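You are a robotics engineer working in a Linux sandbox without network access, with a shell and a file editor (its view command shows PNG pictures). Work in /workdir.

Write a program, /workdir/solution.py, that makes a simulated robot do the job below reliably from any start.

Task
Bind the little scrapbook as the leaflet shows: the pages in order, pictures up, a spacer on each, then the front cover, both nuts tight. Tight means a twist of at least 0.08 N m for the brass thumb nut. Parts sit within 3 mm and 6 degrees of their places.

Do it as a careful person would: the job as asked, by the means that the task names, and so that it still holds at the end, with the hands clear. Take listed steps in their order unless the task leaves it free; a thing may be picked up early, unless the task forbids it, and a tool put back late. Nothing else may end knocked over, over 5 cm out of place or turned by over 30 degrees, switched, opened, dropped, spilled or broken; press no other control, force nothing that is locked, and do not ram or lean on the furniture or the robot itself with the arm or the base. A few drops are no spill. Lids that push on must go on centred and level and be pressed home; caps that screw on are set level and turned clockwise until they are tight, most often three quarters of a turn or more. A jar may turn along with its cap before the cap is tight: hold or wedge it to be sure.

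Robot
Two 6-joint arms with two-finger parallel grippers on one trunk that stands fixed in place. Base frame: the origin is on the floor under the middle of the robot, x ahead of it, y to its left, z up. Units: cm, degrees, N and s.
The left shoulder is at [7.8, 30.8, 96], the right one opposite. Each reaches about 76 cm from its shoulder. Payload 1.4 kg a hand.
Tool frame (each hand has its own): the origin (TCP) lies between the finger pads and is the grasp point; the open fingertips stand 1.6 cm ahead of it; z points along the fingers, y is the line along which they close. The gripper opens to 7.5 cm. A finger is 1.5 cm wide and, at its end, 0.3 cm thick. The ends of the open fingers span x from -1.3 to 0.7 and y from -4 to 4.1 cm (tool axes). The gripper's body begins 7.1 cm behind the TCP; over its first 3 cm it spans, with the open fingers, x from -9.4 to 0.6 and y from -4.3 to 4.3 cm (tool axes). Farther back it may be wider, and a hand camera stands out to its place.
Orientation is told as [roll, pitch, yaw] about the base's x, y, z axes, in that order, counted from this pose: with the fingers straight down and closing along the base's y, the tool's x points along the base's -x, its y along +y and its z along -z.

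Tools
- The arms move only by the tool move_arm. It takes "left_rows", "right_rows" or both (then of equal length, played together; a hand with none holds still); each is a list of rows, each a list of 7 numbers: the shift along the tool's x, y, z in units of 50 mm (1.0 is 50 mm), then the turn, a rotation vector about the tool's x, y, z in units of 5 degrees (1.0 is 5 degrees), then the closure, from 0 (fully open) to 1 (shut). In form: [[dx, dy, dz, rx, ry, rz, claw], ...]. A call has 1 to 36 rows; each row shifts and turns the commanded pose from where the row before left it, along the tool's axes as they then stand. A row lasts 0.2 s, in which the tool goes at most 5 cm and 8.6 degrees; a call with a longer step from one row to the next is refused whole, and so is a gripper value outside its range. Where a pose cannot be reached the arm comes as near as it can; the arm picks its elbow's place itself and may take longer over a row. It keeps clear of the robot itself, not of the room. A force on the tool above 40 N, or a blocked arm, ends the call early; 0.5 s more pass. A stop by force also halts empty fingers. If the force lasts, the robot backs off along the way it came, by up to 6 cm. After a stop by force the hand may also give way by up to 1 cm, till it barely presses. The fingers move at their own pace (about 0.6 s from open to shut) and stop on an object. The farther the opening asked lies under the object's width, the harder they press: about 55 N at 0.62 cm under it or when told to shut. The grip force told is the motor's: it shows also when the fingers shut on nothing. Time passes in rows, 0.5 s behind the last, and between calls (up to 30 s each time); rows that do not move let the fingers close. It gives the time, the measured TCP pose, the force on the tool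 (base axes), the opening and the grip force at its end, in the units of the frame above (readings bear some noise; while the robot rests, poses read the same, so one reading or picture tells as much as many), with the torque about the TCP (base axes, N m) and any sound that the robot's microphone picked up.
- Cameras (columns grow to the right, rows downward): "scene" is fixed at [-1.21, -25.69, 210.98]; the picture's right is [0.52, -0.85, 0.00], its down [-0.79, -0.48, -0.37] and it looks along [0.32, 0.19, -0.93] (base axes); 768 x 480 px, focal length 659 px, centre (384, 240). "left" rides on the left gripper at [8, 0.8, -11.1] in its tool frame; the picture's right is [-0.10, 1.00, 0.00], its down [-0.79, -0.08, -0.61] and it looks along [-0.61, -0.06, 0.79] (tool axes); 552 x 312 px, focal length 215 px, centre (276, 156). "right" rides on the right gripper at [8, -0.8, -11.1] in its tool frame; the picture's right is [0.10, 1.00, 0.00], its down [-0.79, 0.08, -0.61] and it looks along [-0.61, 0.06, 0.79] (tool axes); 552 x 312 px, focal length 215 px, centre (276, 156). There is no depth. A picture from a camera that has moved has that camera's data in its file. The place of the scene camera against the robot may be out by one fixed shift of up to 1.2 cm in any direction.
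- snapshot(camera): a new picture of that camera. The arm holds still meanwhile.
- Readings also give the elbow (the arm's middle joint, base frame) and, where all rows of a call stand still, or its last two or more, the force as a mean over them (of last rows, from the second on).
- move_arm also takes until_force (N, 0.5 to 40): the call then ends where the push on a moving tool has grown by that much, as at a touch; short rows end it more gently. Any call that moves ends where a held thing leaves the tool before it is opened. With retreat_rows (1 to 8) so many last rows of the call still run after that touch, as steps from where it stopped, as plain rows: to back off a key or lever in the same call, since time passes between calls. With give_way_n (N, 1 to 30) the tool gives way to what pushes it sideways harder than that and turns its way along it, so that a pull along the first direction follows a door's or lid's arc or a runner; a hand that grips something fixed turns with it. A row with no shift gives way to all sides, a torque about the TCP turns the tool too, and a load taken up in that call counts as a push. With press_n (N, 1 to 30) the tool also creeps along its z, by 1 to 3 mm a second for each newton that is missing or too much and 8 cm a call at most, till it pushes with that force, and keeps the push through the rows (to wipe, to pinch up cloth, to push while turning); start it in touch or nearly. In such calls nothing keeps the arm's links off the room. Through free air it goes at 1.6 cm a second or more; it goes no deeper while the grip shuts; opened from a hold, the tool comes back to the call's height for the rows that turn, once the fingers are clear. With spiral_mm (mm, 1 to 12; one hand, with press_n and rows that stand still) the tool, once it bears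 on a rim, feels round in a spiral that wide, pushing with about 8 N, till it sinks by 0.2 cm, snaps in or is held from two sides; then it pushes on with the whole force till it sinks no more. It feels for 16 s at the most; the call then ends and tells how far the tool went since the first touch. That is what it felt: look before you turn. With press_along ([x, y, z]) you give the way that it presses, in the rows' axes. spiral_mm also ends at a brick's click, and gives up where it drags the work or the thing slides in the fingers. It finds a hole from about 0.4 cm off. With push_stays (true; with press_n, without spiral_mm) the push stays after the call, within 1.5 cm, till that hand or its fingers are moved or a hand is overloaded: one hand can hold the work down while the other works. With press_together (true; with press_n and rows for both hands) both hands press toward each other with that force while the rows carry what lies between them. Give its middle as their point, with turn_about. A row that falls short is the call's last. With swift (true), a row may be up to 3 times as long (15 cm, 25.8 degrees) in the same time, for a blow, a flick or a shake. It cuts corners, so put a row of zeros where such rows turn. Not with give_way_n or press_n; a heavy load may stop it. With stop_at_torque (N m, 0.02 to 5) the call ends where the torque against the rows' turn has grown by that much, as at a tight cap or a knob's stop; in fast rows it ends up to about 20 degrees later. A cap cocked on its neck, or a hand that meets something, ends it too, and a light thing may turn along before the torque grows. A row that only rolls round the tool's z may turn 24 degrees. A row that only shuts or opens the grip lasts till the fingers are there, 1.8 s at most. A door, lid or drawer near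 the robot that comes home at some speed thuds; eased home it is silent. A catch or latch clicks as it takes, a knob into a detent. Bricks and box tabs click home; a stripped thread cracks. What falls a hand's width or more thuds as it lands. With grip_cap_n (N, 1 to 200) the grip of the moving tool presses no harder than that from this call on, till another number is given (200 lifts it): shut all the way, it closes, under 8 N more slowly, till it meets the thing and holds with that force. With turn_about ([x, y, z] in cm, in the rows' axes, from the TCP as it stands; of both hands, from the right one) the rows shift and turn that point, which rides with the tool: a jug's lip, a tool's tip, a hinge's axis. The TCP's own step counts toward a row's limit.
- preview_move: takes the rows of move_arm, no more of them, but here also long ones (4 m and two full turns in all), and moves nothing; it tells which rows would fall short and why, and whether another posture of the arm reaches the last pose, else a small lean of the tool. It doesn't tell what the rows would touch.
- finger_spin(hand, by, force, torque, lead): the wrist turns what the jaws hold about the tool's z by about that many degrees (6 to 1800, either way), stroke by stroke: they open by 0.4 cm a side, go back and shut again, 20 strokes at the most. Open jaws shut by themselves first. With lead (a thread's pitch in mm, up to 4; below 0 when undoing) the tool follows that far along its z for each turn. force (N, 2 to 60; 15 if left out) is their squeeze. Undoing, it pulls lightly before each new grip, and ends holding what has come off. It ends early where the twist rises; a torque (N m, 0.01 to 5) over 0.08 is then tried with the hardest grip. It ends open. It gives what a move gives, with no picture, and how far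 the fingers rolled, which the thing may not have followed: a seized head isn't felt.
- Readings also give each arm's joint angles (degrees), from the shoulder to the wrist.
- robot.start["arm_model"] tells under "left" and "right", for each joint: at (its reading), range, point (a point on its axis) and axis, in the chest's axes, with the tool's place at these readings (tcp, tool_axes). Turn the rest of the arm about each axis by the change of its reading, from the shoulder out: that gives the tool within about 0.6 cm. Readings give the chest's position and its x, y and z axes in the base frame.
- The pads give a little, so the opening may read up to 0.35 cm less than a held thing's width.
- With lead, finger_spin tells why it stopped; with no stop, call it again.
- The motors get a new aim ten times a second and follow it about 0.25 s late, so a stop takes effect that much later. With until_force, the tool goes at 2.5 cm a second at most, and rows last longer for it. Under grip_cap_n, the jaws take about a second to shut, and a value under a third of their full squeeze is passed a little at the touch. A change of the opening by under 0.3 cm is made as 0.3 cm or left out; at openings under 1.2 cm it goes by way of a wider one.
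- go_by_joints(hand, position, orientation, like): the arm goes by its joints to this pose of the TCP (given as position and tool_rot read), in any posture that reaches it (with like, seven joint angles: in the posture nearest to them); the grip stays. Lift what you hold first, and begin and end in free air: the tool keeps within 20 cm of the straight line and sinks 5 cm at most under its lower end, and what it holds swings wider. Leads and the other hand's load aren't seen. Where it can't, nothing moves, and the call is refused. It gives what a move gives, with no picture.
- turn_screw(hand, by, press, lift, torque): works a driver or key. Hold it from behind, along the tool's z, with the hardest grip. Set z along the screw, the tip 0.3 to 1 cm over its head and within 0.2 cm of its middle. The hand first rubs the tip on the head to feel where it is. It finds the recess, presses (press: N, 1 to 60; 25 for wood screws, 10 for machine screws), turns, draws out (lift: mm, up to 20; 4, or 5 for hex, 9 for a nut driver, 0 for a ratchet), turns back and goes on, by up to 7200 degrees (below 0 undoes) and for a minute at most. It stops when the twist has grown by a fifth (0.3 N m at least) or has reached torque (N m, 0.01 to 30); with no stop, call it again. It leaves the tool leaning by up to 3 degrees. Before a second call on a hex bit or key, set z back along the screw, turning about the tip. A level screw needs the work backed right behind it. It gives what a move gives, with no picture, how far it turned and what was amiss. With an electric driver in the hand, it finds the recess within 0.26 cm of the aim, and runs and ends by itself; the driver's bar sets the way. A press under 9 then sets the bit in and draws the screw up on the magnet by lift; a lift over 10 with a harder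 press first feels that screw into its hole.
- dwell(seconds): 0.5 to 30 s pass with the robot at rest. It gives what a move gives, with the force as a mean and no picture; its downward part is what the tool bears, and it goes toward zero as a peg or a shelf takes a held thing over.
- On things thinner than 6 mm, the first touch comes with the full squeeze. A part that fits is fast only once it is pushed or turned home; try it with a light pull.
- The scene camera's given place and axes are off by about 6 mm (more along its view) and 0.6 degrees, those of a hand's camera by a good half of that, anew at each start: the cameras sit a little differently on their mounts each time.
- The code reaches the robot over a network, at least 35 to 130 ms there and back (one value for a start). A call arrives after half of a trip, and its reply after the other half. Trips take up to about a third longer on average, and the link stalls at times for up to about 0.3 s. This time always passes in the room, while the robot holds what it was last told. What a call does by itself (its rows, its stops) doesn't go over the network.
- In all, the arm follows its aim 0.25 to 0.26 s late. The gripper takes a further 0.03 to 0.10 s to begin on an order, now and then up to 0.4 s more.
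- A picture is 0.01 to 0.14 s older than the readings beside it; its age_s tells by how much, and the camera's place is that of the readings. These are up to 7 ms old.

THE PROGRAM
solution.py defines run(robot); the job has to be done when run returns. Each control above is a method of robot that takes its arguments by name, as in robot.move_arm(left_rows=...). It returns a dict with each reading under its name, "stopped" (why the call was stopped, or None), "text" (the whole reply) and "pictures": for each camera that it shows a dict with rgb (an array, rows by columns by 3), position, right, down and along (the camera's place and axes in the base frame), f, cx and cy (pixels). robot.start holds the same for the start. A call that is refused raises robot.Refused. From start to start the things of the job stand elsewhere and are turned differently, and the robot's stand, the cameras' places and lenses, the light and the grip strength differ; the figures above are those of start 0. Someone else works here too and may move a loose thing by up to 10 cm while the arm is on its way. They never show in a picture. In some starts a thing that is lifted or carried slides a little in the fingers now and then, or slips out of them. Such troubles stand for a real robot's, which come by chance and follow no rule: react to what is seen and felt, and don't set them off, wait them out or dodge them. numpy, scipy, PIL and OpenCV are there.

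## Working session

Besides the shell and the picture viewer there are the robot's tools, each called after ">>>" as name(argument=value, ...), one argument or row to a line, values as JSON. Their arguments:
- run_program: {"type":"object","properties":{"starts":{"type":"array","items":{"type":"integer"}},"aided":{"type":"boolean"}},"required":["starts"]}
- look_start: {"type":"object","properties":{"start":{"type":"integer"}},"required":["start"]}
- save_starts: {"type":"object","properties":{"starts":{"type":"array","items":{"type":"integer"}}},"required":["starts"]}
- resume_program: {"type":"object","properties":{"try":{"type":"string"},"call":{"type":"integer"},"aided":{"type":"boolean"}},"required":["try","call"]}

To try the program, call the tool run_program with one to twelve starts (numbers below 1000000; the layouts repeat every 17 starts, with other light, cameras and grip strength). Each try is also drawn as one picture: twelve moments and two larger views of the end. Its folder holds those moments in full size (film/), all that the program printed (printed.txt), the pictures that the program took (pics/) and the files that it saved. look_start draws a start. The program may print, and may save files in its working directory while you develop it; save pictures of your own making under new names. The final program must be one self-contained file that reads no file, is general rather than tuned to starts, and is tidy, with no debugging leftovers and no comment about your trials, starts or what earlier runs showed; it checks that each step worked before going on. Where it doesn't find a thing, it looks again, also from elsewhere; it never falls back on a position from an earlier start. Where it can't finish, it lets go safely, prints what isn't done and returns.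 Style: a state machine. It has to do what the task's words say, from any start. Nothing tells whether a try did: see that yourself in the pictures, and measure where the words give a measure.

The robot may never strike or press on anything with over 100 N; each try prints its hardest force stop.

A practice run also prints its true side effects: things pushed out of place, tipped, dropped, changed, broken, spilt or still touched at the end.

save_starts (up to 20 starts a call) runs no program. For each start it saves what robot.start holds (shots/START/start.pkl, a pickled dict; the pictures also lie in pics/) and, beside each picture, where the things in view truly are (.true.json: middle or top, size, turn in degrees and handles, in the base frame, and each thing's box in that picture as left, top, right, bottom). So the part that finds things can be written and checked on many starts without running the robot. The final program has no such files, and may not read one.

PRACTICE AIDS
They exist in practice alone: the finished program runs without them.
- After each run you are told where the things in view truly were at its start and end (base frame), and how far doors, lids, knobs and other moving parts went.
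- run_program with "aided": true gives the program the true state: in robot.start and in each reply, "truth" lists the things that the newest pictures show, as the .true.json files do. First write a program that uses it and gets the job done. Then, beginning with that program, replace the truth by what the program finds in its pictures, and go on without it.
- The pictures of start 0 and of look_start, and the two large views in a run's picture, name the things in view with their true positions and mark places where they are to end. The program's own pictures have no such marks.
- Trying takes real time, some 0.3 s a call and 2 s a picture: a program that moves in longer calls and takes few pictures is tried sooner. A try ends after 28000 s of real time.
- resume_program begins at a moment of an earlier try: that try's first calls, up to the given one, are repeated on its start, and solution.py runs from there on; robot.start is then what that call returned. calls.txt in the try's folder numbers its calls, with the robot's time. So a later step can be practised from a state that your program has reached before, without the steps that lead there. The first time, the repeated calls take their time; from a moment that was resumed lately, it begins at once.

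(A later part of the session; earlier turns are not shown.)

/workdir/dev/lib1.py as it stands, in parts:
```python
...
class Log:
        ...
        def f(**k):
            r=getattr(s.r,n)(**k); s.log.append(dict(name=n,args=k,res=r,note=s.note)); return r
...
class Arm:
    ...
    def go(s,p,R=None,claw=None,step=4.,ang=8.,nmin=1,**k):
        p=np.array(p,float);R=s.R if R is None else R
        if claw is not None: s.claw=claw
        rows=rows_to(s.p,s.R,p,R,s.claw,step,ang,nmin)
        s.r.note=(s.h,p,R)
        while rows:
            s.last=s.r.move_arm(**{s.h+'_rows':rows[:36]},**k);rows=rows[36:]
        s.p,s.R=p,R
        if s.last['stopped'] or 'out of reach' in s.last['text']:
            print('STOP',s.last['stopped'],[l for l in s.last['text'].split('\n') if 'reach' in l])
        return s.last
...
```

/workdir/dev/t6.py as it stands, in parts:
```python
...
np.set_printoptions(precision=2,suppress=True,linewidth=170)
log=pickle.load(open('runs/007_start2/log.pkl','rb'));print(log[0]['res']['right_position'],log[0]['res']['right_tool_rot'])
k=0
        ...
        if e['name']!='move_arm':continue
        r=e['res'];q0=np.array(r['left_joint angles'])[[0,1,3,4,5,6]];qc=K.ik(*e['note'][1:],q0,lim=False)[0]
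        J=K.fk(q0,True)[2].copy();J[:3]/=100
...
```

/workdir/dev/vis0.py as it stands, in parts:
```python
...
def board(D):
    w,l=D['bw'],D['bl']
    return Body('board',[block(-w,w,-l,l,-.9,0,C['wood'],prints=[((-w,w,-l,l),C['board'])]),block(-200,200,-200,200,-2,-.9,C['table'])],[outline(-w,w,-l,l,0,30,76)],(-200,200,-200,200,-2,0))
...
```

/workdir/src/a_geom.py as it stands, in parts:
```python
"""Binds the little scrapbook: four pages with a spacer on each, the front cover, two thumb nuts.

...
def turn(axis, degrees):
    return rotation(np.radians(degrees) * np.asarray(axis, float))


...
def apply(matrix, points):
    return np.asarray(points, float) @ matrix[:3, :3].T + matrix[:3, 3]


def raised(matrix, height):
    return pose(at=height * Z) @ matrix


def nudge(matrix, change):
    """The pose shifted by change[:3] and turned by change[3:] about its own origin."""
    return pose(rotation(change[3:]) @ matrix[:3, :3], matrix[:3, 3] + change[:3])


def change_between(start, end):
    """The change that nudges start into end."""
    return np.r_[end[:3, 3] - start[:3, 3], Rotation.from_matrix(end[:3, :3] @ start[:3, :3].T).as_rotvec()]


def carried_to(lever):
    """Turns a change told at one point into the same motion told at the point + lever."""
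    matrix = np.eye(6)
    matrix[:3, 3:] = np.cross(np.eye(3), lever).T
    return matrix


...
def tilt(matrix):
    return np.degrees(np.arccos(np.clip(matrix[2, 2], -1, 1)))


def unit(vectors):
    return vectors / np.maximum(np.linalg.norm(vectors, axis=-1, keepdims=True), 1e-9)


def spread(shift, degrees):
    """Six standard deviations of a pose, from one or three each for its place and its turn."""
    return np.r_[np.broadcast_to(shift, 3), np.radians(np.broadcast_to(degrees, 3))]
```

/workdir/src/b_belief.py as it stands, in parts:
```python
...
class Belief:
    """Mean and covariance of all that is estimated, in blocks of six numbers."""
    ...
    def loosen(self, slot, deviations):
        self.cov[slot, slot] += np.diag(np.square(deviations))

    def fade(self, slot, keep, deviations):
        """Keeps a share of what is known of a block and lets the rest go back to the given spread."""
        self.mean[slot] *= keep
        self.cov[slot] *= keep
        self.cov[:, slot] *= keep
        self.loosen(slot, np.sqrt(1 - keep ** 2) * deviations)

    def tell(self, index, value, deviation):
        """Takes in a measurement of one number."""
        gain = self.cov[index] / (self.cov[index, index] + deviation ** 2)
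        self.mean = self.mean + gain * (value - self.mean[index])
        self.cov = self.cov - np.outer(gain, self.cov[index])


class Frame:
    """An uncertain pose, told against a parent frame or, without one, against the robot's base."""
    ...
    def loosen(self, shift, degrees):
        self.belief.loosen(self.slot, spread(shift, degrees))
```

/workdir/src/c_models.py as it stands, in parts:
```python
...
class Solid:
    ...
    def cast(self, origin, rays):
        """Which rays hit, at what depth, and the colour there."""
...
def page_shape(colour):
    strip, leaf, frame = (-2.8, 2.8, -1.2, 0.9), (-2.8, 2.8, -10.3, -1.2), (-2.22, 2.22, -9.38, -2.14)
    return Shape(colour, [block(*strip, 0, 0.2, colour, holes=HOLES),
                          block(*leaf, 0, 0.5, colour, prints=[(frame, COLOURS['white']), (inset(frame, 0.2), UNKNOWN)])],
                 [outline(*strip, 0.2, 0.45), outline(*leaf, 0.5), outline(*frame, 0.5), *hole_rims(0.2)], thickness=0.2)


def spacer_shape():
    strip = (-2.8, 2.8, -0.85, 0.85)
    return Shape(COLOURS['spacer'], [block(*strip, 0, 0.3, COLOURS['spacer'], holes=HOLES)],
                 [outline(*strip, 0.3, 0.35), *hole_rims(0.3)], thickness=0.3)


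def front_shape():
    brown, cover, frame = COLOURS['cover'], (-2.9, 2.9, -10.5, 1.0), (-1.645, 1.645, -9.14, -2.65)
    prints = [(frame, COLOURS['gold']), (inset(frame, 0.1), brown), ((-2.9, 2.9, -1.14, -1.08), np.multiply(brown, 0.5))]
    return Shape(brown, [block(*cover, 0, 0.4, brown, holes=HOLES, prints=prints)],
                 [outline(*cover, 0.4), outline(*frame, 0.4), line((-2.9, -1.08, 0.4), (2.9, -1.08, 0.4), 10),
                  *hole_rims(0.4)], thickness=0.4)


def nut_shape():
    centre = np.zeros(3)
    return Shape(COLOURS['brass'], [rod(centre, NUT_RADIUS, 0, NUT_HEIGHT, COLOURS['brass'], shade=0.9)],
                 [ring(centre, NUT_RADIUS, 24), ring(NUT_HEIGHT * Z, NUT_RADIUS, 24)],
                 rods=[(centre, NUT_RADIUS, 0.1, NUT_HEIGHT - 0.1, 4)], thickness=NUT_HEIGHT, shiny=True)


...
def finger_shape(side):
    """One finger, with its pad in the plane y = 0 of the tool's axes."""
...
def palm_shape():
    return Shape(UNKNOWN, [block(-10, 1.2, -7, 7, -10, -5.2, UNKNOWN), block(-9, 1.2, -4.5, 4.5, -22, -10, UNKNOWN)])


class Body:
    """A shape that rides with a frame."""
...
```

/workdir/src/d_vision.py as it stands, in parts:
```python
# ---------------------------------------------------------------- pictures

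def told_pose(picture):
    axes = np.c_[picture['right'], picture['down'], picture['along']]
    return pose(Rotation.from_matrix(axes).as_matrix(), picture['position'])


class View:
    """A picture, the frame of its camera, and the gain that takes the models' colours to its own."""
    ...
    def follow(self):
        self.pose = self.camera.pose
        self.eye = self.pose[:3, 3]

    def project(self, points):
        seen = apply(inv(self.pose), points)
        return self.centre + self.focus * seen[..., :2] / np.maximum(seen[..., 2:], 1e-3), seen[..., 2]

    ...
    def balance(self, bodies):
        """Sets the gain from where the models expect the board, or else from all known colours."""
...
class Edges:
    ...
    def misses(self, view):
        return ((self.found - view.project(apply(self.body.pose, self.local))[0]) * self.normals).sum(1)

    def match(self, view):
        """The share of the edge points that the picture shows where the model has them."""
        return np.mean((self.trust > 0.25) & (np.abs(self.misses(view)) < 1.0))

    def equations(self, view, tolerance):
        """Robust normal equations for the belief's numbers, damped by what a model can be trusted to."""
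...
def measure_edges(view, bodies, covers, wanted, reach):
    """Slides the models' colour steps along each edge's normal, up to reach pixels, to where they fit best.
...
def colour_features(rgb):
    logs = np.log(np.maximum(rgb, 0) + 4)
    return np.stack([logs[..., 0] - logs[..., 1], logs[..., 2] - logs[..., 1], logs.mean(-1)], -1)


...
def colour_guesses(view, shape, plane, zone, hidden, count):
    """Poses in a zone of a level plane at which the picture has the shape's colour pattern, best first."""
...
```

```bash
cd /workdir; cat > src/e_arm.py <<'E'
# ---------------------------------------------------------------- arms
# Joints here: swing, shoulder, elbow, wrist pitch, wrist side, roll.

SHOULDERS = dict(left=np.array([6.0, 30.0, 96.0]), right=np.array([6.0, -30.0, 96.0]))
SHOULDER_OUT, UPPER_ARM, FOREARM, STRAIGHT_ELBOW, WRIST_LINK = 2.0, 26.4, 25.224, 13.76, 7.4
WRIST_TO_TCP = np.array([4.4, 0, 16.6])
JOINT_LOW, JOINT_HIGH = np.array([-110, -40, 18, -90, -85, -120]), np.array([110, 110, 150, 90, 85, 120])
FRICTION = np.array([0.25, 1.0, 0.7, 0.9, 0.5, 0.5])
LEAST_STROKE = np.array([1.2, 2.8, 2.5, 2.5, 1.8, 1.8])
SLACK = spread(0.22, 0.35)
OPEN = 7.5


def tool_at(shoulder, joints):
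    swing, upper, elbow, wrist, side, roll = joints
    pitch = 180 - upper - elbow - wrist
    links, angles = [UPPER_ARM, FOREARM, WRIST_LINK], np.radians([upper, upper + elbow - STRAIGHT_ELBOW, 180 - pitch])
    plane = turn(Z, swing)
    rot = plane @ turn(Y, -pitch) @ turn(X, side) @ turn(Z, roll) @ FINGERS_DOWN
    return pose(rot, shoulder + plane @ (SHOULDER_OUT + links @ np.sin(angles), 0, links @ np.cos(angles))
                + rot @ WRIST_TO_TCP)


def joints_at(shoulder, tool):
    """The joint angles for a pose of the tool. Beyond reach, the elbow's angle falls below straight."""
    wrist = tool[:3, 3] - tool[:3, :3] @ WRIST_TO_TCP - shoulder
    swing = np.degrees(np.arctan2(wrist[1], wrist[0]))
    rot = turn(Z, -swing) @ tool[:3, :3] @ FINGERS_DOWN
    pitch, side, roll = np.arctan2(-rot[0, 2], rot[2, 2]), np.arcsin(-rot[1, 2]), np.arctan2(rot[1, 0], rot[1, 1])
    out = np.hypot(*wrist[:2]) - SHOULDER_OUT - WRIST_LINK * np.sin(pitch)
    up = wrist[2] + WRIST_LINK * np.cos(pitch)
    cosine = (out ** 2 + up ** 2 - UPPER_ARM ** 2 - FOREARM ** 2) / (2 * UPPER_ARM * FOREARM)
    bend = np.arccos(max(cosine, -1)) if cosine < 1 else 1 - cosine
    upper = np.arctan2(out, up) - np.arctan2(FOREARM * np.sin(bend), UPPER_ARM + FOREARM * np.cos(bend))
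    upper, bend, pitch, side, roll = np.degrees([upper, bend, pitch, side, roll])
    elbow = bend + STRAIGHT_ELBOW
    return np.array([swing, upper, elbow, 180 - pitch - upper - elbow, side, roll])


def joint_room(joints):
    return min((joints - JOINT_LOW).min(), (JOINT_HIGH - joints).min())


class Stopped(Exception):
    """A move did not run to its end."""


class Arm:
    """One arm. As a frame it is where the tool truly is: the readings plus their estimated errors."""

    def __init__(self, robot, belief, name):
        self.robot, self.belief, self.name, self.shoulder = robot, belief, name, SHOULDERS[name]
        self.offsets, self.slack = belief.add([1.0, 1.5, 2.0, 3.0, 3.0, 3.0]), belief.add(SLACK)
        self.joints = self.aim = self.reply = None
        self.droop, self.opening, self.held = np.zeros(6), OPEN, None
        self.take_reply(robot.start)
        mount = inv(tool_at(self.shoulder, self.joints)) @ told_pose(robot.start['pictures'][name])
        self.camera = Frame(belief, self, mount, spread(0.2, 0.35))
        self.fingers = [Body('finger', finger_shape(side), self) for side in (-1, 1)]
        self.palm = Body('palm', palm_shape(), self)

    @property
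    def pose(self):
        return self.pose_for(self.joints)

    def pose_for(self, joints):
        return nudge(tool_at(self.shoulder, joints + self.belief.mean[self.offsets]), self.belief.mean[self.slack])

    def joints_for(self, tool):
        return joints_at(self.shoulder, nudge(tool, -self.belief.mean[self.slack])) - self.belief.mean[self.offsets]

    def room(self, tool):
        """How many degrees the joints have to spare at a pose; below zero it is out of reach."""
        return min(joint_room(self.joints_for(tool)), joint_room(joints_at(self.shoulder, tool)))

    def motion(self, point):
        here, rows = self.pose, np.zeros((6, len(self.belief.mean)))
        rows[:, self.slack] = np.eye(6)
        for index, step in enumerate(np.eye(6) * 0.01):
            change = (self.pose_for(self.joints + step) - here) / 0.01
            spin = change[:3, :3] @ here[:3, :3].T
            rows[:, self.offsets.start + index] = *change[:3, 3], spin[2, 1], spin[0, 2], spin[1, 0]
        return carried_to(point - here[:3, 3]) @ rows

    @property
    def width(self):
        return self.reply[self.name + '_width']

    def covers(self):
        """The bodies of the hand, as they stand now."""
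        for side, finger in zip((-1, 1), self.fingers):
            finger.offset = pose(at=side * self.width / 2 * Y)
        return [*self.fingers, self.palm]

    def take_reading(self, tool):
        if self.joints is not None:
            change = change_between(tool_at(self.shoulder, self.joints), tool)
            moved = np.linalg.norm(change * (1, 1, 1, 20, 20, 20))
            self.belief.fade(self.slack, np.exp(-moved / 40 - min(moved, 0.3) / 4), SLACK)
        self.joints = joints_at(self.shoulder, tool)

    def take_reply(self, reply):
        self.reply = reply
        rot = Rotation.from_euler('xyz', reply[self.name + '_tool_rot'], degrees=True).as_matrix()
        self.take_reading(pose(rot @ FINGERS_DOWN, reply[self.name + '_position']))

    def photograph(self):
        picture = self.robot.snapshot(camera=self.name)['pictures'][self.name]
        self.take_reading(told_pose(picture) @ inv(self.camera.anchor))
        return View(picture, self.camera)

    def reset_aim(self, lift=0.0):
        """Gives the arm an absolute aim where it stands, so that the rows' starting point is known."""
        self.aim = self.joints - lift * np.array([0, 1.3, 0, 0, 0, 0])
        tool = tool_at(self.shoulder, self.aim)
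        angles = Rotation.from_matrix(tool[:3, :3] @ FINGERS_DOWN).as_euler('xyz', degrees=True)
        self.take_reply(self.robot.go_by_joints(hand=self.name, position=tool[:3, 3].tolist(), orientation=angles.tolist(),
                                                like=list(self.reply[self.name + '_joint angles'])))

    def play(self, aims, openings=None, **options):
        """Moves through joint aims, a row for each, or more rows where a step is too long for one."""
        rows, here = [], tool_at(self.shoulder, self.aim)
        for aim, self.opening in zip(aims, openings or [self.opening] * len(aims)):
            change = change_between(here, tool_at(self.shoulder, aim))
            count = int(max(np.linalg.norm(change[:3]) / 4, np.degrees(np.linalg.norm(change[3:])) / 7.5)) + 1
            for share in np.arange(1, count + 1) / count:
                there = tool_at(self.shoulder, self.aim + share * (aim - self.aim))
                step = change_between(np.eye(4), inv(here) @ there)
                rows.append([*(step[:3] / 5).tolist(), *(np.degrees(step[3:]) / 5).tolist(), float(1 - self.opening / OPEN)])
                here = there
            self.aim = aim
        for first in range(0, len(rows), 36):
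            self.take_reply(self.robot.move_arm(**{self.name + '_rows': rows[first:first + 36]}, **options))
            if self.reply['stopped'] or 'out of reach' in self.reply['text']:
                self.reset_aim(lift=1.0)
                raise Stopped(self.name)

    def set_opening(self, opening, force=None):
        self.play([self.aim], [opening], **({'grip_cap_n': force} if force else {}))

    def within_reach(self, tool):
        """The pose, drawn toward the shoulder as far as the elbow needs it."""
        inward = unit((self.shoulder - tool[:3, 3]) * (1, 1, 0))
        while min(self.joints_for(tool)[2], joints_at(self.shoulder, tool)[2]) < JOINT_LOW[2] + 4:
            tool = pose(at=0.2 * inward) @ tool
        return tool

    def route(self, start, end, step):
        """Joint angles along a straight way of the TCP."""
        first, last = self.joints_for(start), self.joints_for(end)
        change = change_between(start, end)
        count = int(max(np.linalg.norm(change[:3]) / step, np.abs(last - first)[5] / 7)) + 1
        return [self.joints_for(self.within_reach(pose(self.pose_for(first + share * (last - first))[:3, :3],
                                                       start[:3, 3] + share * change[:3])))
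                for share in np.arange(1, count + 1) / count]

    def travel(self, tool, height, opening=None):
        """Goes to a pose, with the TCP no lower than height between the way up and the way down."""
        here = self.pose
        up, over = (self.within_reach(raised(end, max(0, height - end[2, 3]))) for end in (here, tool))
        route = self.route(here, up, 1.5) + self.route(up, over, 3.0) + self.route(over, tool, 1.5)
        self.play([joints + self.droop for joints in route], opening and [opening] * len(route))

    def approach(self, tool):
        """Backs off and comes down on a pose, always in the same way, so that the joints' friction repeats."""
        goal = self.joints_for(tool)
        stroke = goal - self.joints_for(self.within_reach(raised(tool, 2.0)))
        way = np.where(stroke < -0.05, -1, 1)
        stroke = way * np.maximum(np.abs(stroke), LEAST_STROKE)
        aim = goal + self.droop + way * FRICTION
        self.play([aim - share * stroke for share in (0.5, 1, 1, 0.8, 0.6, 0.4, 0.2, 0)])
        self.droop = self.droop + goal - self.joints

    def shift(self, motion, rows=3, **options):
        """Adds a small motion, told in base axes as a change of the tool's pose, to the present aim."""
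        here = self.pose
        start = self.joints_for(here)
        self.play([self.aim + self.joints_for(nudge(here, share * motion)) - start
                   for share in np.arange(1, rows + 1) / rows], **options)


E
cat > src/f_scene.py <<'E'
# ---------------------------------------------------------------- scene

PAGES = ('blue', 'yellow', 'green', 'pink')
GOOD_MATCH = 0.62


class Part(Body):
    """A loose thing. It is known while its frame has a parent."""

    def __init__(self, name, shape, belief):
        super().__init__(name, shape, Frame(belief))
        self.match, self.level_known, self.bound = None, False, False

    @property
    def known(self):
        return self.frame.parent is not None

    @property
    def seen(self):
        return self.known and self.match is not None and self.match > GOOD_MATCH


class Scene:
    """What is known of the arms and the things, and how pictures add to it."""

    def __init__(self, robot):
        self.belief = Belief()
        self.arms = [Arm(robot, self.belief, name) for name in ('left', 'right')]
        self.book = Frame(self.belief)
        self.fixture = [Body(name, shape(), self.book)
                        for name, shape in (('board', board_shape), ('back', back_shape), ('posts', posts_shape))]
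        shapes = [(name + ' page', page_shape(COLOURS[name])) for name in PAGES]
        shapes += [('front cover', front_shape())] + [('spacer', spacer_shape())] * 4 + [('nut', nut_shape())] * 2
        self.parts = [Part(name, shape, self.belief) for name, shape in shapes]

    @property
    def bodies(self):
        return self.fixture + [part for part in self.parts if part.known]

    @property
    def covers(self):
        return [body for arm in self.arms for body in arm.covers()]

    def in_book(self, body):
        return inv(self.book.pose) @ body.pose

    def doubt(self, view, body):
        """By how many pixels a body may lie off in a view."""
        point = body.pose[:3, 3]
        motion = body.frame.motion(point) - view.camera.motion(point)
        return np.sqrt(np.trace(motion[:3] @ self.belief.cov @ motion[:3].T) / 2) * view.focus / np.linalg.norm(point - view.eye)

    def fit(self, view, wanted, reach, prior):
        """Moves the belief's mean to fit the wanted bodies' edges. Gives their matches and the new covariance."""
        belief = self.belief
        while True:
            view.follow()
            edges = measure_edges(view, self.bodies, self.covers, wanted, reach)
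            if not edges:
                return {}, belief.cov
            for tolerance in np.maximum(0.5, 0.6 * reach * 0.6 ** np.arange(4)):
                information, pull = map(sum, zip(*(group.equations(view, tolerance) for group in edges)))
                system = np.eye(len(prior)) + belief.cov @ information
                belief.mean = belief.mean + np.linalg.solve(system, belief.cov @ pull + prior - belief.mean)
                view.follow()
            if reach <= 2:
                cov = np.linalg.solve(system, belief.cov)
                return {group.body: group.match(view) for group in edges}, (cov + cov.T) / 2
            reach = max(2, round(reach / 2.2))

    def register(self, view, tries=8):
        """Fits all that is known to a view, from several starts if need be. Tells whether it fitted."""
        belief, prior, best = self.belief, self.belief.mean.copy(), (0, {}, None, None)
        reach = int(np.clip(2.5 * self.doubt(view, self.fixture[0]), 3, 12))
        draw = np.random.default_rng(0)
        for attempt in range(tries):
            belief.mean = draw.multivariate_normal(prior, belief.cov, method='eigh') if attempt else prior.copy()
            view.follow()
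            view.balance(self.bodies + self.covers)
            matches, cov = self.fit(view, self.bodies, reach, prior)
            score = np.mean([*matches.values()]) if matches else 0
            if score > best[0]:
                best = score, matches, belief.mean, cov
            if score > 0.72:
                break
        score, matches, belief.mean, cov = best if best[0] > 0.45 else (0, {}, prior, belief.cov)
        strays = [part for part in self.parts if matches.get(part, 1) < 0.75]
        if strays:
            for part in strays:
                part.frame.loosen(0.3, 4)
            matches, cov = self.fit(view, self.bodies, 6, prior)
            fitting = [body for body in self.bodies if body in self.fixture or matches.get(body, 0) > GOOD_MATCH]
            if any(body not in fitting for body in matches):
                cov = self.fit(view, fitting, 2, prior)[1]
        belief.cov = cov
        view.follow()
        for part in self.parts:
            part.match = matches.get(part)
        self.matches = matches
        return bool(matches)

    def look(self, arm):
        """Takes a picture and learns from it. Gives the view, or None if nothing known fitted it."""
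        view = arm.photograph()
        for part in self.parts:
            part.frame.loosen(0.01, 0.08)
        if not self.register(view):
            return None
        for part in self.parts:
            if part.seen and not part.level_known and part.frame.parent is self.book:
                self.set_level(part)
        return view

    def set_level(self, part):
        """Takes in that a part lies flat on a rest, the board or the table, once that is plain."""
        place, height = part.frame.local, part.frame.slot.start + 2
        level = min(REST_LEVEL, BOARD_LEVEL, TABLE_LEVEL, key=lambda level: abs(level - place[2, 3]))
        if self.belief.cov[height, height] < 0.12 ** 2 and abs(level - place[2, 3]) < 0.2 and tilt(place) < 3:
            self.belief.tell(height, level - part.frame.anchor[2, 3], 0.02)
            for index in (height + 1, height + 2):
                self.belief.tell(index, 0, np.radians(0.3))
            part.level_known = True

    def hider(self, view, bodies):
        """A test for the pixels that the bodies or the hands take up."""
        pixels = np.stack(np.meshgrid(*(np.arange(1, size, 3) for size in view.size)), -1)
        taken = (view.cast(bodies + self.covers, pixels)[2] >= 0).reshape(pixels.shape[:2]).astype(np.uint8)
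        taken = cv2.dilate(taken, np.ones((2, 2))) > 0
        return lambda pixels: taken[(pixels[:, 1] // 3).astype(int), (pixels[:, 0] // 3).astype(int)]

    def find_book(self, view):
        """Looks for the back cover's white sheet on the green board."""
        features = colour_features(view.rgb)
        green = (features[..., 0] < -0.18) & (features[..., 1] < -0.02) & (features[..., 1] > features[..., 0])
        if green.mean() < 0.04:
            return False
        view.gain = np.median(view.rgb[green], axis=0) / COLOURS['board']
        back, before = self.fixture[1], (self.belief.mean.copy(), self.belief.cov.copy())
        plane = pose(at=(0, 0, BOOK_HEIGHT + BACK_TOP))
        for guess in colour_guesses(view, back.shape, plane, (20, 80, -50, 50), self.hider(view, []), 3):
            for half in (0, 180) if guess[1, 1] > 0 else (180, 0):
                flip = pose(at=back.shape.middle * (1, 1, 0)) @ pose(turn(Z, half)) @ pose(at=-back.shape.middle * (1, 1, 0))
                self.book.put(None, raised(guess @ flip, -BACK_TOP), spread((2, 2, 0.1), (0, 0, 6)))
                if self.register(view, tries=1) and min(self.matches.get(body, 0) for body in self.fixture[:2]) > 0.7:
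                    return True
                self.belief.mean, self.belief.cov = before[0].copy(), before[1].copy()
                view.follow()
        return False

    def search(self, view, name):
        """Looks in a view for the parts of a name whose place is not known."""
        missing = [part for part in self.parts if part.name == name and not part.known]
        if not missing:
            return
        shape = missing[0].shape
        level = BOARD_LEVEL if shape.shiny else REST_LEVEL - 0.2
        zone = np.add(BOARD, (-12, 2, -14, 14))
        hidden = self.hider(view, self.bodies[1:])
        rise = 0.6 * shape.high[2]
        for guess in colour_guesses(view, shape, raised(self.book.pose, level + rise), zone, hidden, len(missing) + 2):
            part, before = missing[0], (self.belief.mean.copy(), self.belief.cov.copy())
            part.frame.put(self.book, raised(inv(self.book.pose) @ guess, -rise),
                           spread((0.8, 0.8, 0.6), (1, 1, 0) if shape.shiny else (4, 4, 8)))
            matches, cov = self.fit(view, [part], 5, self.belief.mean.copy())
            part.match, part.level_known = matches.get(part), False
            if part.seen and not self.overlaps(part):
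                self.belief.cov = cov
                missing.pop(0)
                if not missing:
                    break
            else:
                part.frame.parent = None
                self.belief.mean, self.belief.cov = before
        view.follow()

    def overlaps(self, part):
        return any(other is not part and other.known and other.name == part.name
                   and np.linalg.norm(other.middle - part.middle) < 1.2 for other in self.parts)


E
cat > dev/fw.py <<'E'
import glob,pickle,time,sys,os
src=''.join(open(f).read() for f in sorted(glob.glob('/workdir/src/*.py')))
exec(compile(src,'/workdir/dev/all.py','exec'))
open('/workdir/dev/all.py','w').write(src)
np.set_printoptions(precision=2,suppress=True,linewidth=170)
def draw(scene,view,S=2,box=None,wanted=None,gain=None):
    g=gain or 1.3/view.gain.mean()
    im=cv2.resize(np.clip(view.rgb[:,:,::-1]*g,0,255).astype('uint8'),None,fx=S,fy=S,interpolation=cv2.INTER_CUBIC)
    view.follow()
    for e in measure_edges(view,scene.bodies,scene.covers,wanted or scene.bodies,2):
        uv=view.project(apply(e.body.pose,e.local))[0]
        for u,w,r in zip(uv,e.trust,e.misses(view)):
            cv2.circle(im,tuple(np.round(((u+.5)*S-.5)*8).astype(int)),8 if S<4 else 12,(255,0,0) if w<.25 else (0,255,0) if abs(r)<.5 else (0,0,255),-1,cv2.LINE_AA,3)
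    return im if box is None else im[box[1]*S:box[3]*S,box[0]*S:box[2]*S]
def sheet(ims,out,cols=2):
    ims=list(ims)
    while len(ims)%cols: ims.append(ims[0]*0)
    cv2.imwrite(out,np.vstack([np.hstack(ims[i:i+cols]) for i in range(0,len(ims),cols)]))
def rel(T): return np.r_[T[:3,3],np.degrees(Rotation.from_matrix(T[:3,:3]).as_rotvec())]
E
cat > dev/t9.py <<'E'
exec(open('/workdir/dev/fw.py').read())
log=pickle.load(open('runs/005_start12/log.pkl','rb'))
class R: start=log[0]['res']
sc=Scene(R);last=None;ims=[];found=False
for a in sc.arms: print(a.joints,R.start[a.name+'_joint angles'],np.abs(tool_at(a.shoulder,a.joints)[:3,3]-R.start[a.name+'_position']).max())
k=0
for i,e in enumerate(log[1:]):
    if 'left_position' in e['res']:
        for a in sc.arms: a.take_reply(e['res'])
        continue
    for c,p in e['res']['pictures'].items():
        if c=='scene': continue
        a=sc.arms[c=='right'];R.snapshot=lambda camera:e['res'];t=time.time();k+=1
        if not found:
            if k<7: continue
            v=a.photograph();found=sc.find_book(v);print('book',found,rel(sc.book.pose))
            if not found: continue
        else: v=sc.look(a)
        t1=time.time()-t
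        if v is None: print(k,'no fit');continue
        m={b.name:round(x,2) for b,x in sc.matches.items()}
        for n in dict.fromkeys(p.name for p in sc.parts): sc.search(v,n)
        print(k,c,round(t1,1),round(time.time()-t,1),m,sc.belief.mean[a.offsets],sc.belief.mean[a.slack][:3])
        ims.append(draw(sc,v,1))
for p in sc.parts: print(p.name,p.known,rel(p.frame.local),p.level_known)
sheet(ims[:15],'v/a.png',3)
E
python dev/t9.py
```

```text
[-7.56  1.92 96.9  80.35  0.61  7.36] [7.6, 1.9, 0.0, 96.9, 80.4, 90.6, 7.4] 1.4210854715202004e-14
[ 43.06  14.68  90.61  73.91  -0.61 -42.95] [43.1, 14.7, 0.0, 90.5, 74.0, 90.6, 42.9] 3.552713678800501e-15
book True [38.31  9.87 75.39  0.    0.    1.21]
7 left 0.6 3.2 {'board': np.float64(1.0), 'back': np.float64(0.96), 'posts': np.float64(0.61)} [-0.36  0.15 -0.04  2.81  1.91  0.01] [ 0.01 -0.03  0.02]
8 left 0.1 2.8 {'board': np.float64(1.0), 'back': np.float64(0.92), 'posts': np.float64(0.91)} [-0.35  0.08  0.1   2.72  1.86 -0.37] [-0.   -0.02  0.  ]
9 left 0.2 3.0 {'board': np.float64(1.0), 'back': np.float64(0.93), 'posts': np.float64(0.6), 'spacer': np.float64(0.86), 'nut': np.float64(0.67)} [-0.37 -0.34  0.7   2.69  1.8  -1.05] [0.09 0.09 0.1 ]
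10 left 0.2 2.9 {'board': np.float64(1.0), 'back': np.float64(0.97), 'posts': np.float64(0.54), 'spacer': np.float64(1.0)} [-0.37 -0.34  0.89  2.32  1.85 -0.96] [ 0.01 -0.06  0.03]
11 left 0.1 2.5 {'board': np.float64(1.0), 'back': np.float64(0.92), 'posts': np.float64(0.44)} [-0.37 -0.46  1.24  2.27  1.76 -1.29] [-0.03 -0.   -0.02]
12 left 0.1 2.0 {'board': np.float64(1.0), 'back': np.float64(0.98), 'posts': np.float64(0.67), 'green page': np.float64(1.0)} [-0.38 -0.57  1.44  2.1   1.67 -1.18] [ 0.1  -0.01  0.02]
13 left 0.1 2.0 {'board': np.float64(1.0), 'back': np.float64(0.97), 'posts': np.float64(0.75), 'spacer': np.float64(0.97)} [-0.36 -0.79  1.86  1.93  1.75 -0.98] [-0.03 -0.01  0.05]
14 no fit
15 right 0.8 2.7 {'board': np.float64(1.0), 'spacer': np.float64(0.77)} [ 0.91 -0.22  0.86  1.48  0.15  3.11] [-0.05  0.02  0.02]
16 right 0.1 1.9 {'board': np.float64(1.0), 'back': np.float64(0.94), 'spacer': np.float64(1.0)} [ 0.57 -0.03  0.33  1.59  0.28  4.1 ] [-0.01  0.04 -0.  ]
17 right 0.1 2.0 {'board': np.float64(1.0), 'back': np.float64(0.96), 'spacer': np.float64(1.0)} [ 0.47 -0.44  0.99  1.13  0.3   3.85] [0.12 0.03 0.03]
18 right 0.1 2.0 {'board': np.float64(1.0), 'spacer': np.float64(1.0), 'nut': np.float64(1.0)} [ 0.41 -0.6   1.28  1.12  0.36  3.92] [0.   0.14 0.07]
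19 right 0.3 2.3 {'board': np.float64(1.0), 'back': np.float64(0.95), 'spacer': np.float64(1.0), 'nut': np.float64(0.77)} [ 0.43 -0.8   1.51  0.89  0.48  3.77] [-0.07  0.19  0.13]
20 right 0.1 2.0 {'board': np.float64(1.0), 'spacer': np.float64(1.0), 'nut': np.float64(1.0)} [ 0.46 -0.85  1.6   0.89  0.65  3.75] [-0.02  0.19  0.1 ]
21 right 0.1 2.0 {'board': np.float64(1.0), 'spacer': np.float64(1.0)} [ 0.35 -0.9   1.73  0.9   0.59  3.79] [ 0.05 -0.02  0.13]
22 right 0.2 2.0 {'board': np.float64(1.0), 'back': np.float64(0.96), 'posts': np.float64(0.65), 'green page': np.float64(1.0), 'spacer': np.float64(1.0), 'nut': np.float64(0.85)} [ 0.31 -0.83  1.7   0.89  0.61  3.83] [-0.06  0.01 -0.04]
23 right 0.1 2.0 {'board': np.float64(0.83), 'back': np.float64(0.9), 'posts': np.float64(0.6), 'green page': np.float64(1.0)} [ 0.26 -0.56  1.59  0.8   0.47  3.86] [ 0.03 -0.21 -0.17]
blue page True [-7.49 15.    0.07  0.14  0.6   0.06] False
yellow page False [0. 0. 0. 0. 0. 0.] False
green page True [ 1.7  14.99  0.03  0.    0.03  0.04] True
pink page False [0. 0. 0. 0. 0. 0.] False
front cover False [0. 0. 0. 0. 0. 0.] False
spacer True [ -8.03 -23.71  -0.    -0.15   0.05   0.01] True
spacer True [ -8.03 -29.21  -0.01  -0.32   0.03  -0.04] True
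spacer True [ -8.04 -34.72  -0.     0.09  -0.1    0.07] True
spacer True [ -8.03 -18.19  -0.     0.11   0.03   0.02] True
nut True [  1.67 -32.23  -1.01  -0.02  -0.    -2.9 ] True
nut True [  3.22 -40.52  -0.99   0.01   0.02  -0.  ] True
```

```bash
cd /workdir; cat >> dev/t9.py <<'E'
E
sed -i 's/^        ims.append(draw(sc,v,1))/        ims.append(draw(sc,v,1))\n        if k in (19,21):\n            f=sc.parts[4];g=colour_guesses(v,f.shape,raised(sc.book.pose,0),np.add(BOARD,(-12,2,-14,14)),sc.hider(v,sc.bodies[1:]),3);print([rel(inv(sc.book.pose)@x) for x in g]);u=v.project(apply(sc.book.pose,[[1.7,-18,.4],[3.9,-20,.4],[-.5,-24,.4]]))[0];print(v.sample(u[None])\/v.gain)/' dev/t9.py; python dev/t9.py | grep -A4 '^\[arr' | cut -c1-400
```

```text
(no output)
```

View /workdir/v/a.png

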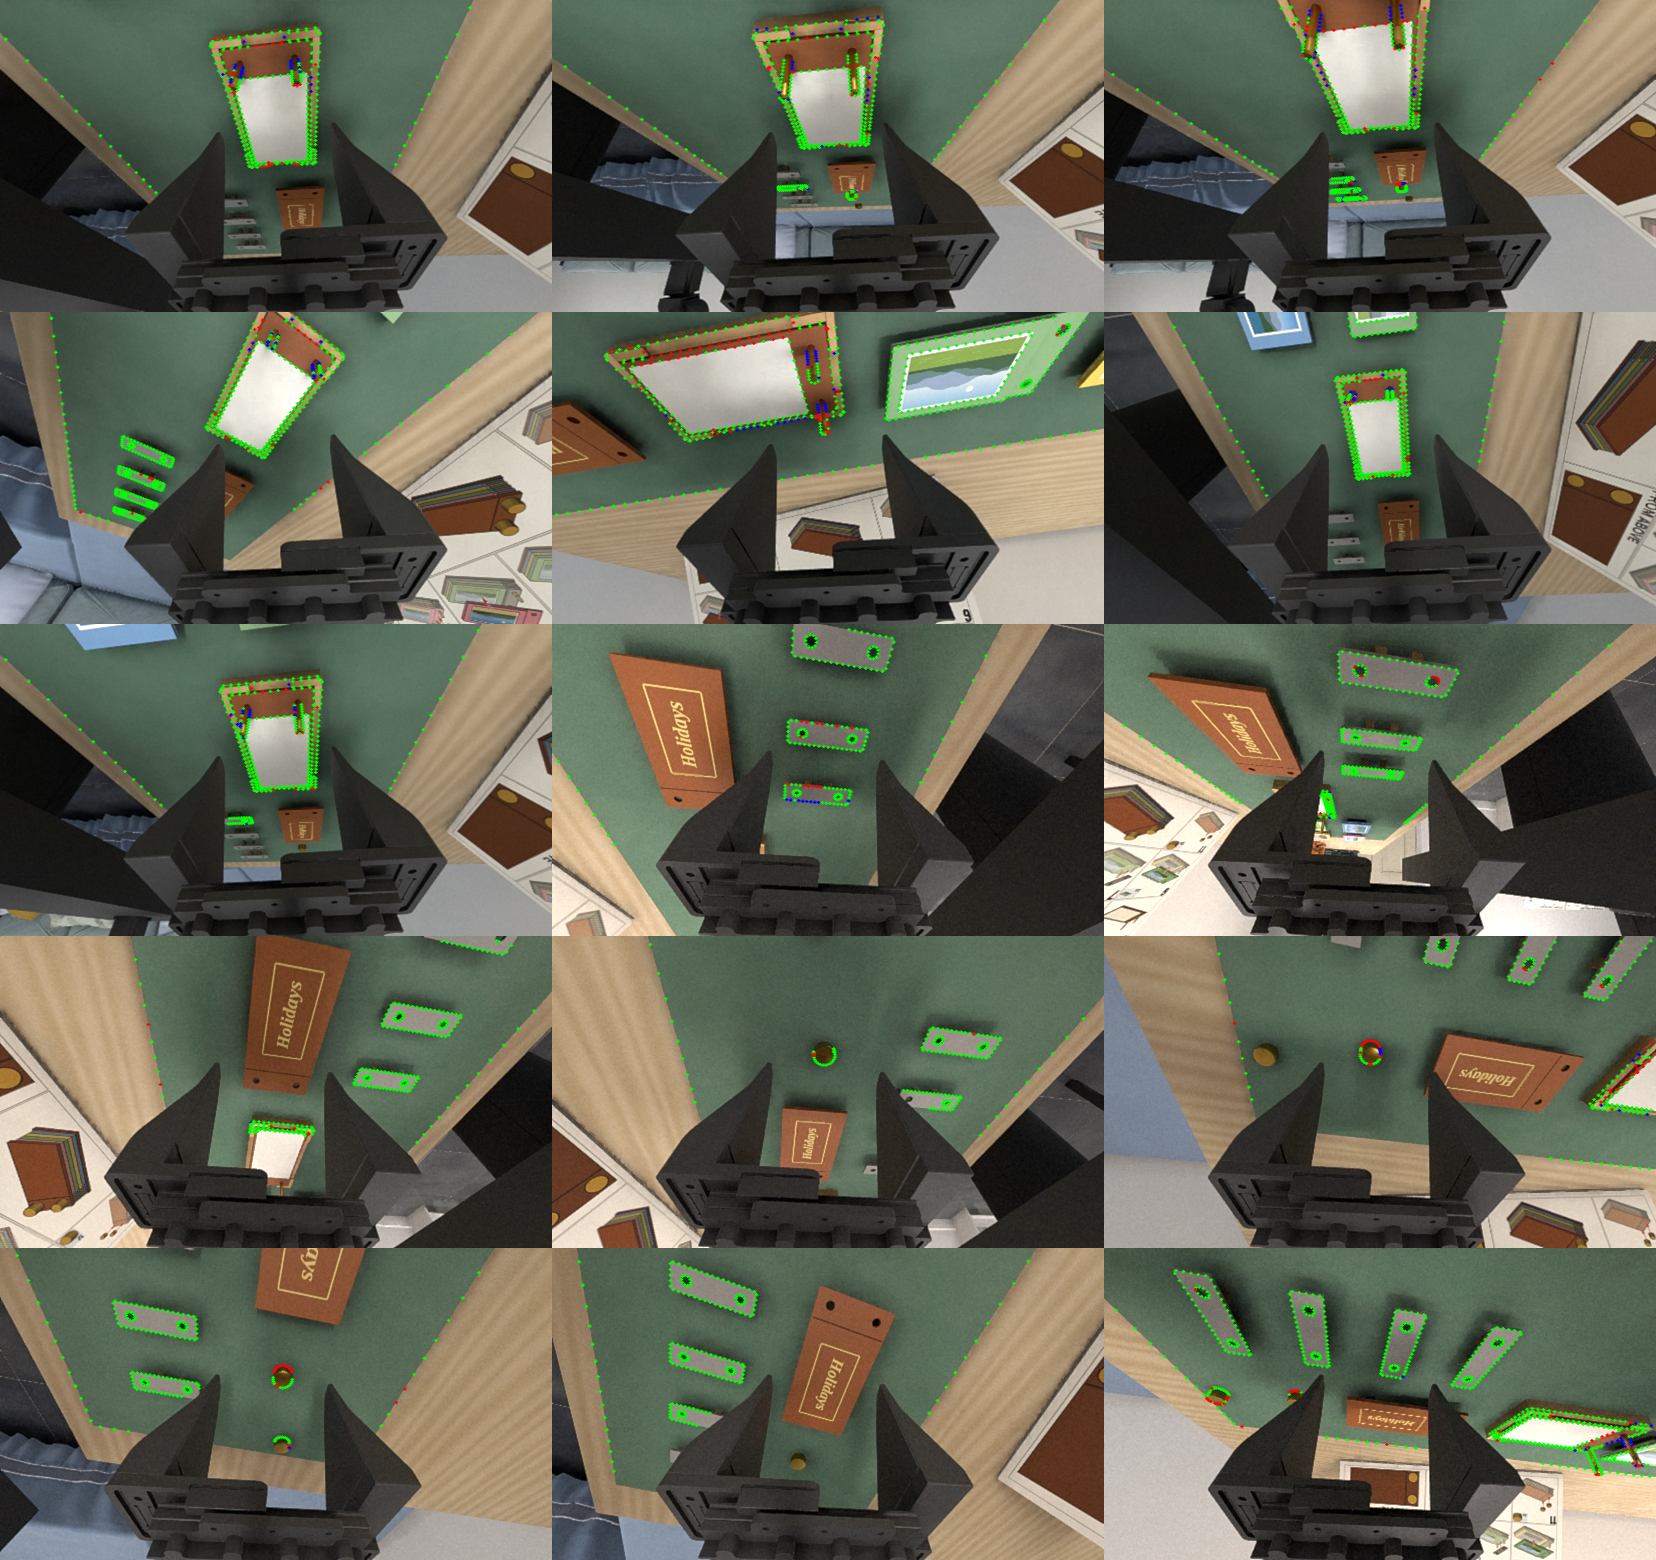

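```bash
cd /workdir; python dev/t9.py 2>&1| grep -v "^[0-9]" | cut -c1-400 | head -20
```

```text
[-7.56  1.92 96.9  80.35  0.61  7.36] [7.6, 1.9, 0.0, 96.9, 80.4, 90.6, 7.4] 1.4210854715202004e-14
[ 43.06  14.68  90.61  73.91  -0.61 -42.95] [43.1, 14.7, 0.0, 90.5, 74.0, 90.6, 42.9] 3.552713678800501e-15
book True [38.31  9.87 75.39  0.    0.    1.21]
[]
[[[100.91  72.91  46.56]
  [ 95.84  70.22  43.77]
  [ 97.77  74.87  49.87]]]
[]
[[[93.18 69.82 46.33]
  [96.24 70.89 43.61]
  [83.81 60.18 35.59]]]
blue page True [-7.49 15.    0.07  0.14  0.6   0.06] False
yellow page False [0. 0. 0. 0. 0. 0.] False
green page True [ 1.7  14.99  0.03  0.    0.03  0.04] True
pink page False [0. 0. 0. 0. 0. 0.] False
front cover False [0. 0. 0. 0. 0. 0.] False
spacer True [ -8.03 -23.71  -0.    -0.15   0.05   0.01] True
spacer True [ -8.03 -29.21  -0.01  -0.32   0.03  -0.04] True
spacer True [ -8.04 -34.72  -0.     0.09  -0.1    0.07] True
spacer True [ -8.03 -18.19  -0.     0.11   0.03   0.02] True
```

```bash
cd /workdir; cat > dev/t10.py <<'E'
exec(open('/workdir/dev/fw.py').read())
log=pickle.load(open('runs/005_start12/log.pkl','rb'))
P=[p for e in log[1:] for c,p in e['res'].get('pictures',{}).items() if c!='scene']
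for k,(a,b) in ((0,((270,75),(160,60))),(6,((280,55),(180,60))),(20,((290,85),(400,60))),(18,((420,130),(200,60))),(15,((115,70),(200,40)))):
    im=P[k]['rgb'].astype(float);f=lambda u:np.median(im[u[1]-3:u[1]+4,u[0]-3:u[0]+4].reshape(-1,3),0)
    print(k,f(a),f(b),f(a)/f(b)*np.array([58,84,68]))
E
python dev/t10.py
```

```text
0 [ 96. 124. 155.] [77. 96. 81.] [ 72.31 108.5  130.12]
6 [80. 50. 32.] [63. 81. 68.] [73.65 51.85 32.  ]
20 [131.  79.  53.] [ 87. 106.  87.] [87.33 62.6  41.43]
18 [151.  94.  61.] [ 90. 111.  91.] [97.31 71.14 45.58]
15 [138.  82.  52.] [63. 78. 64.] [127.05  88.31  55.25]
```

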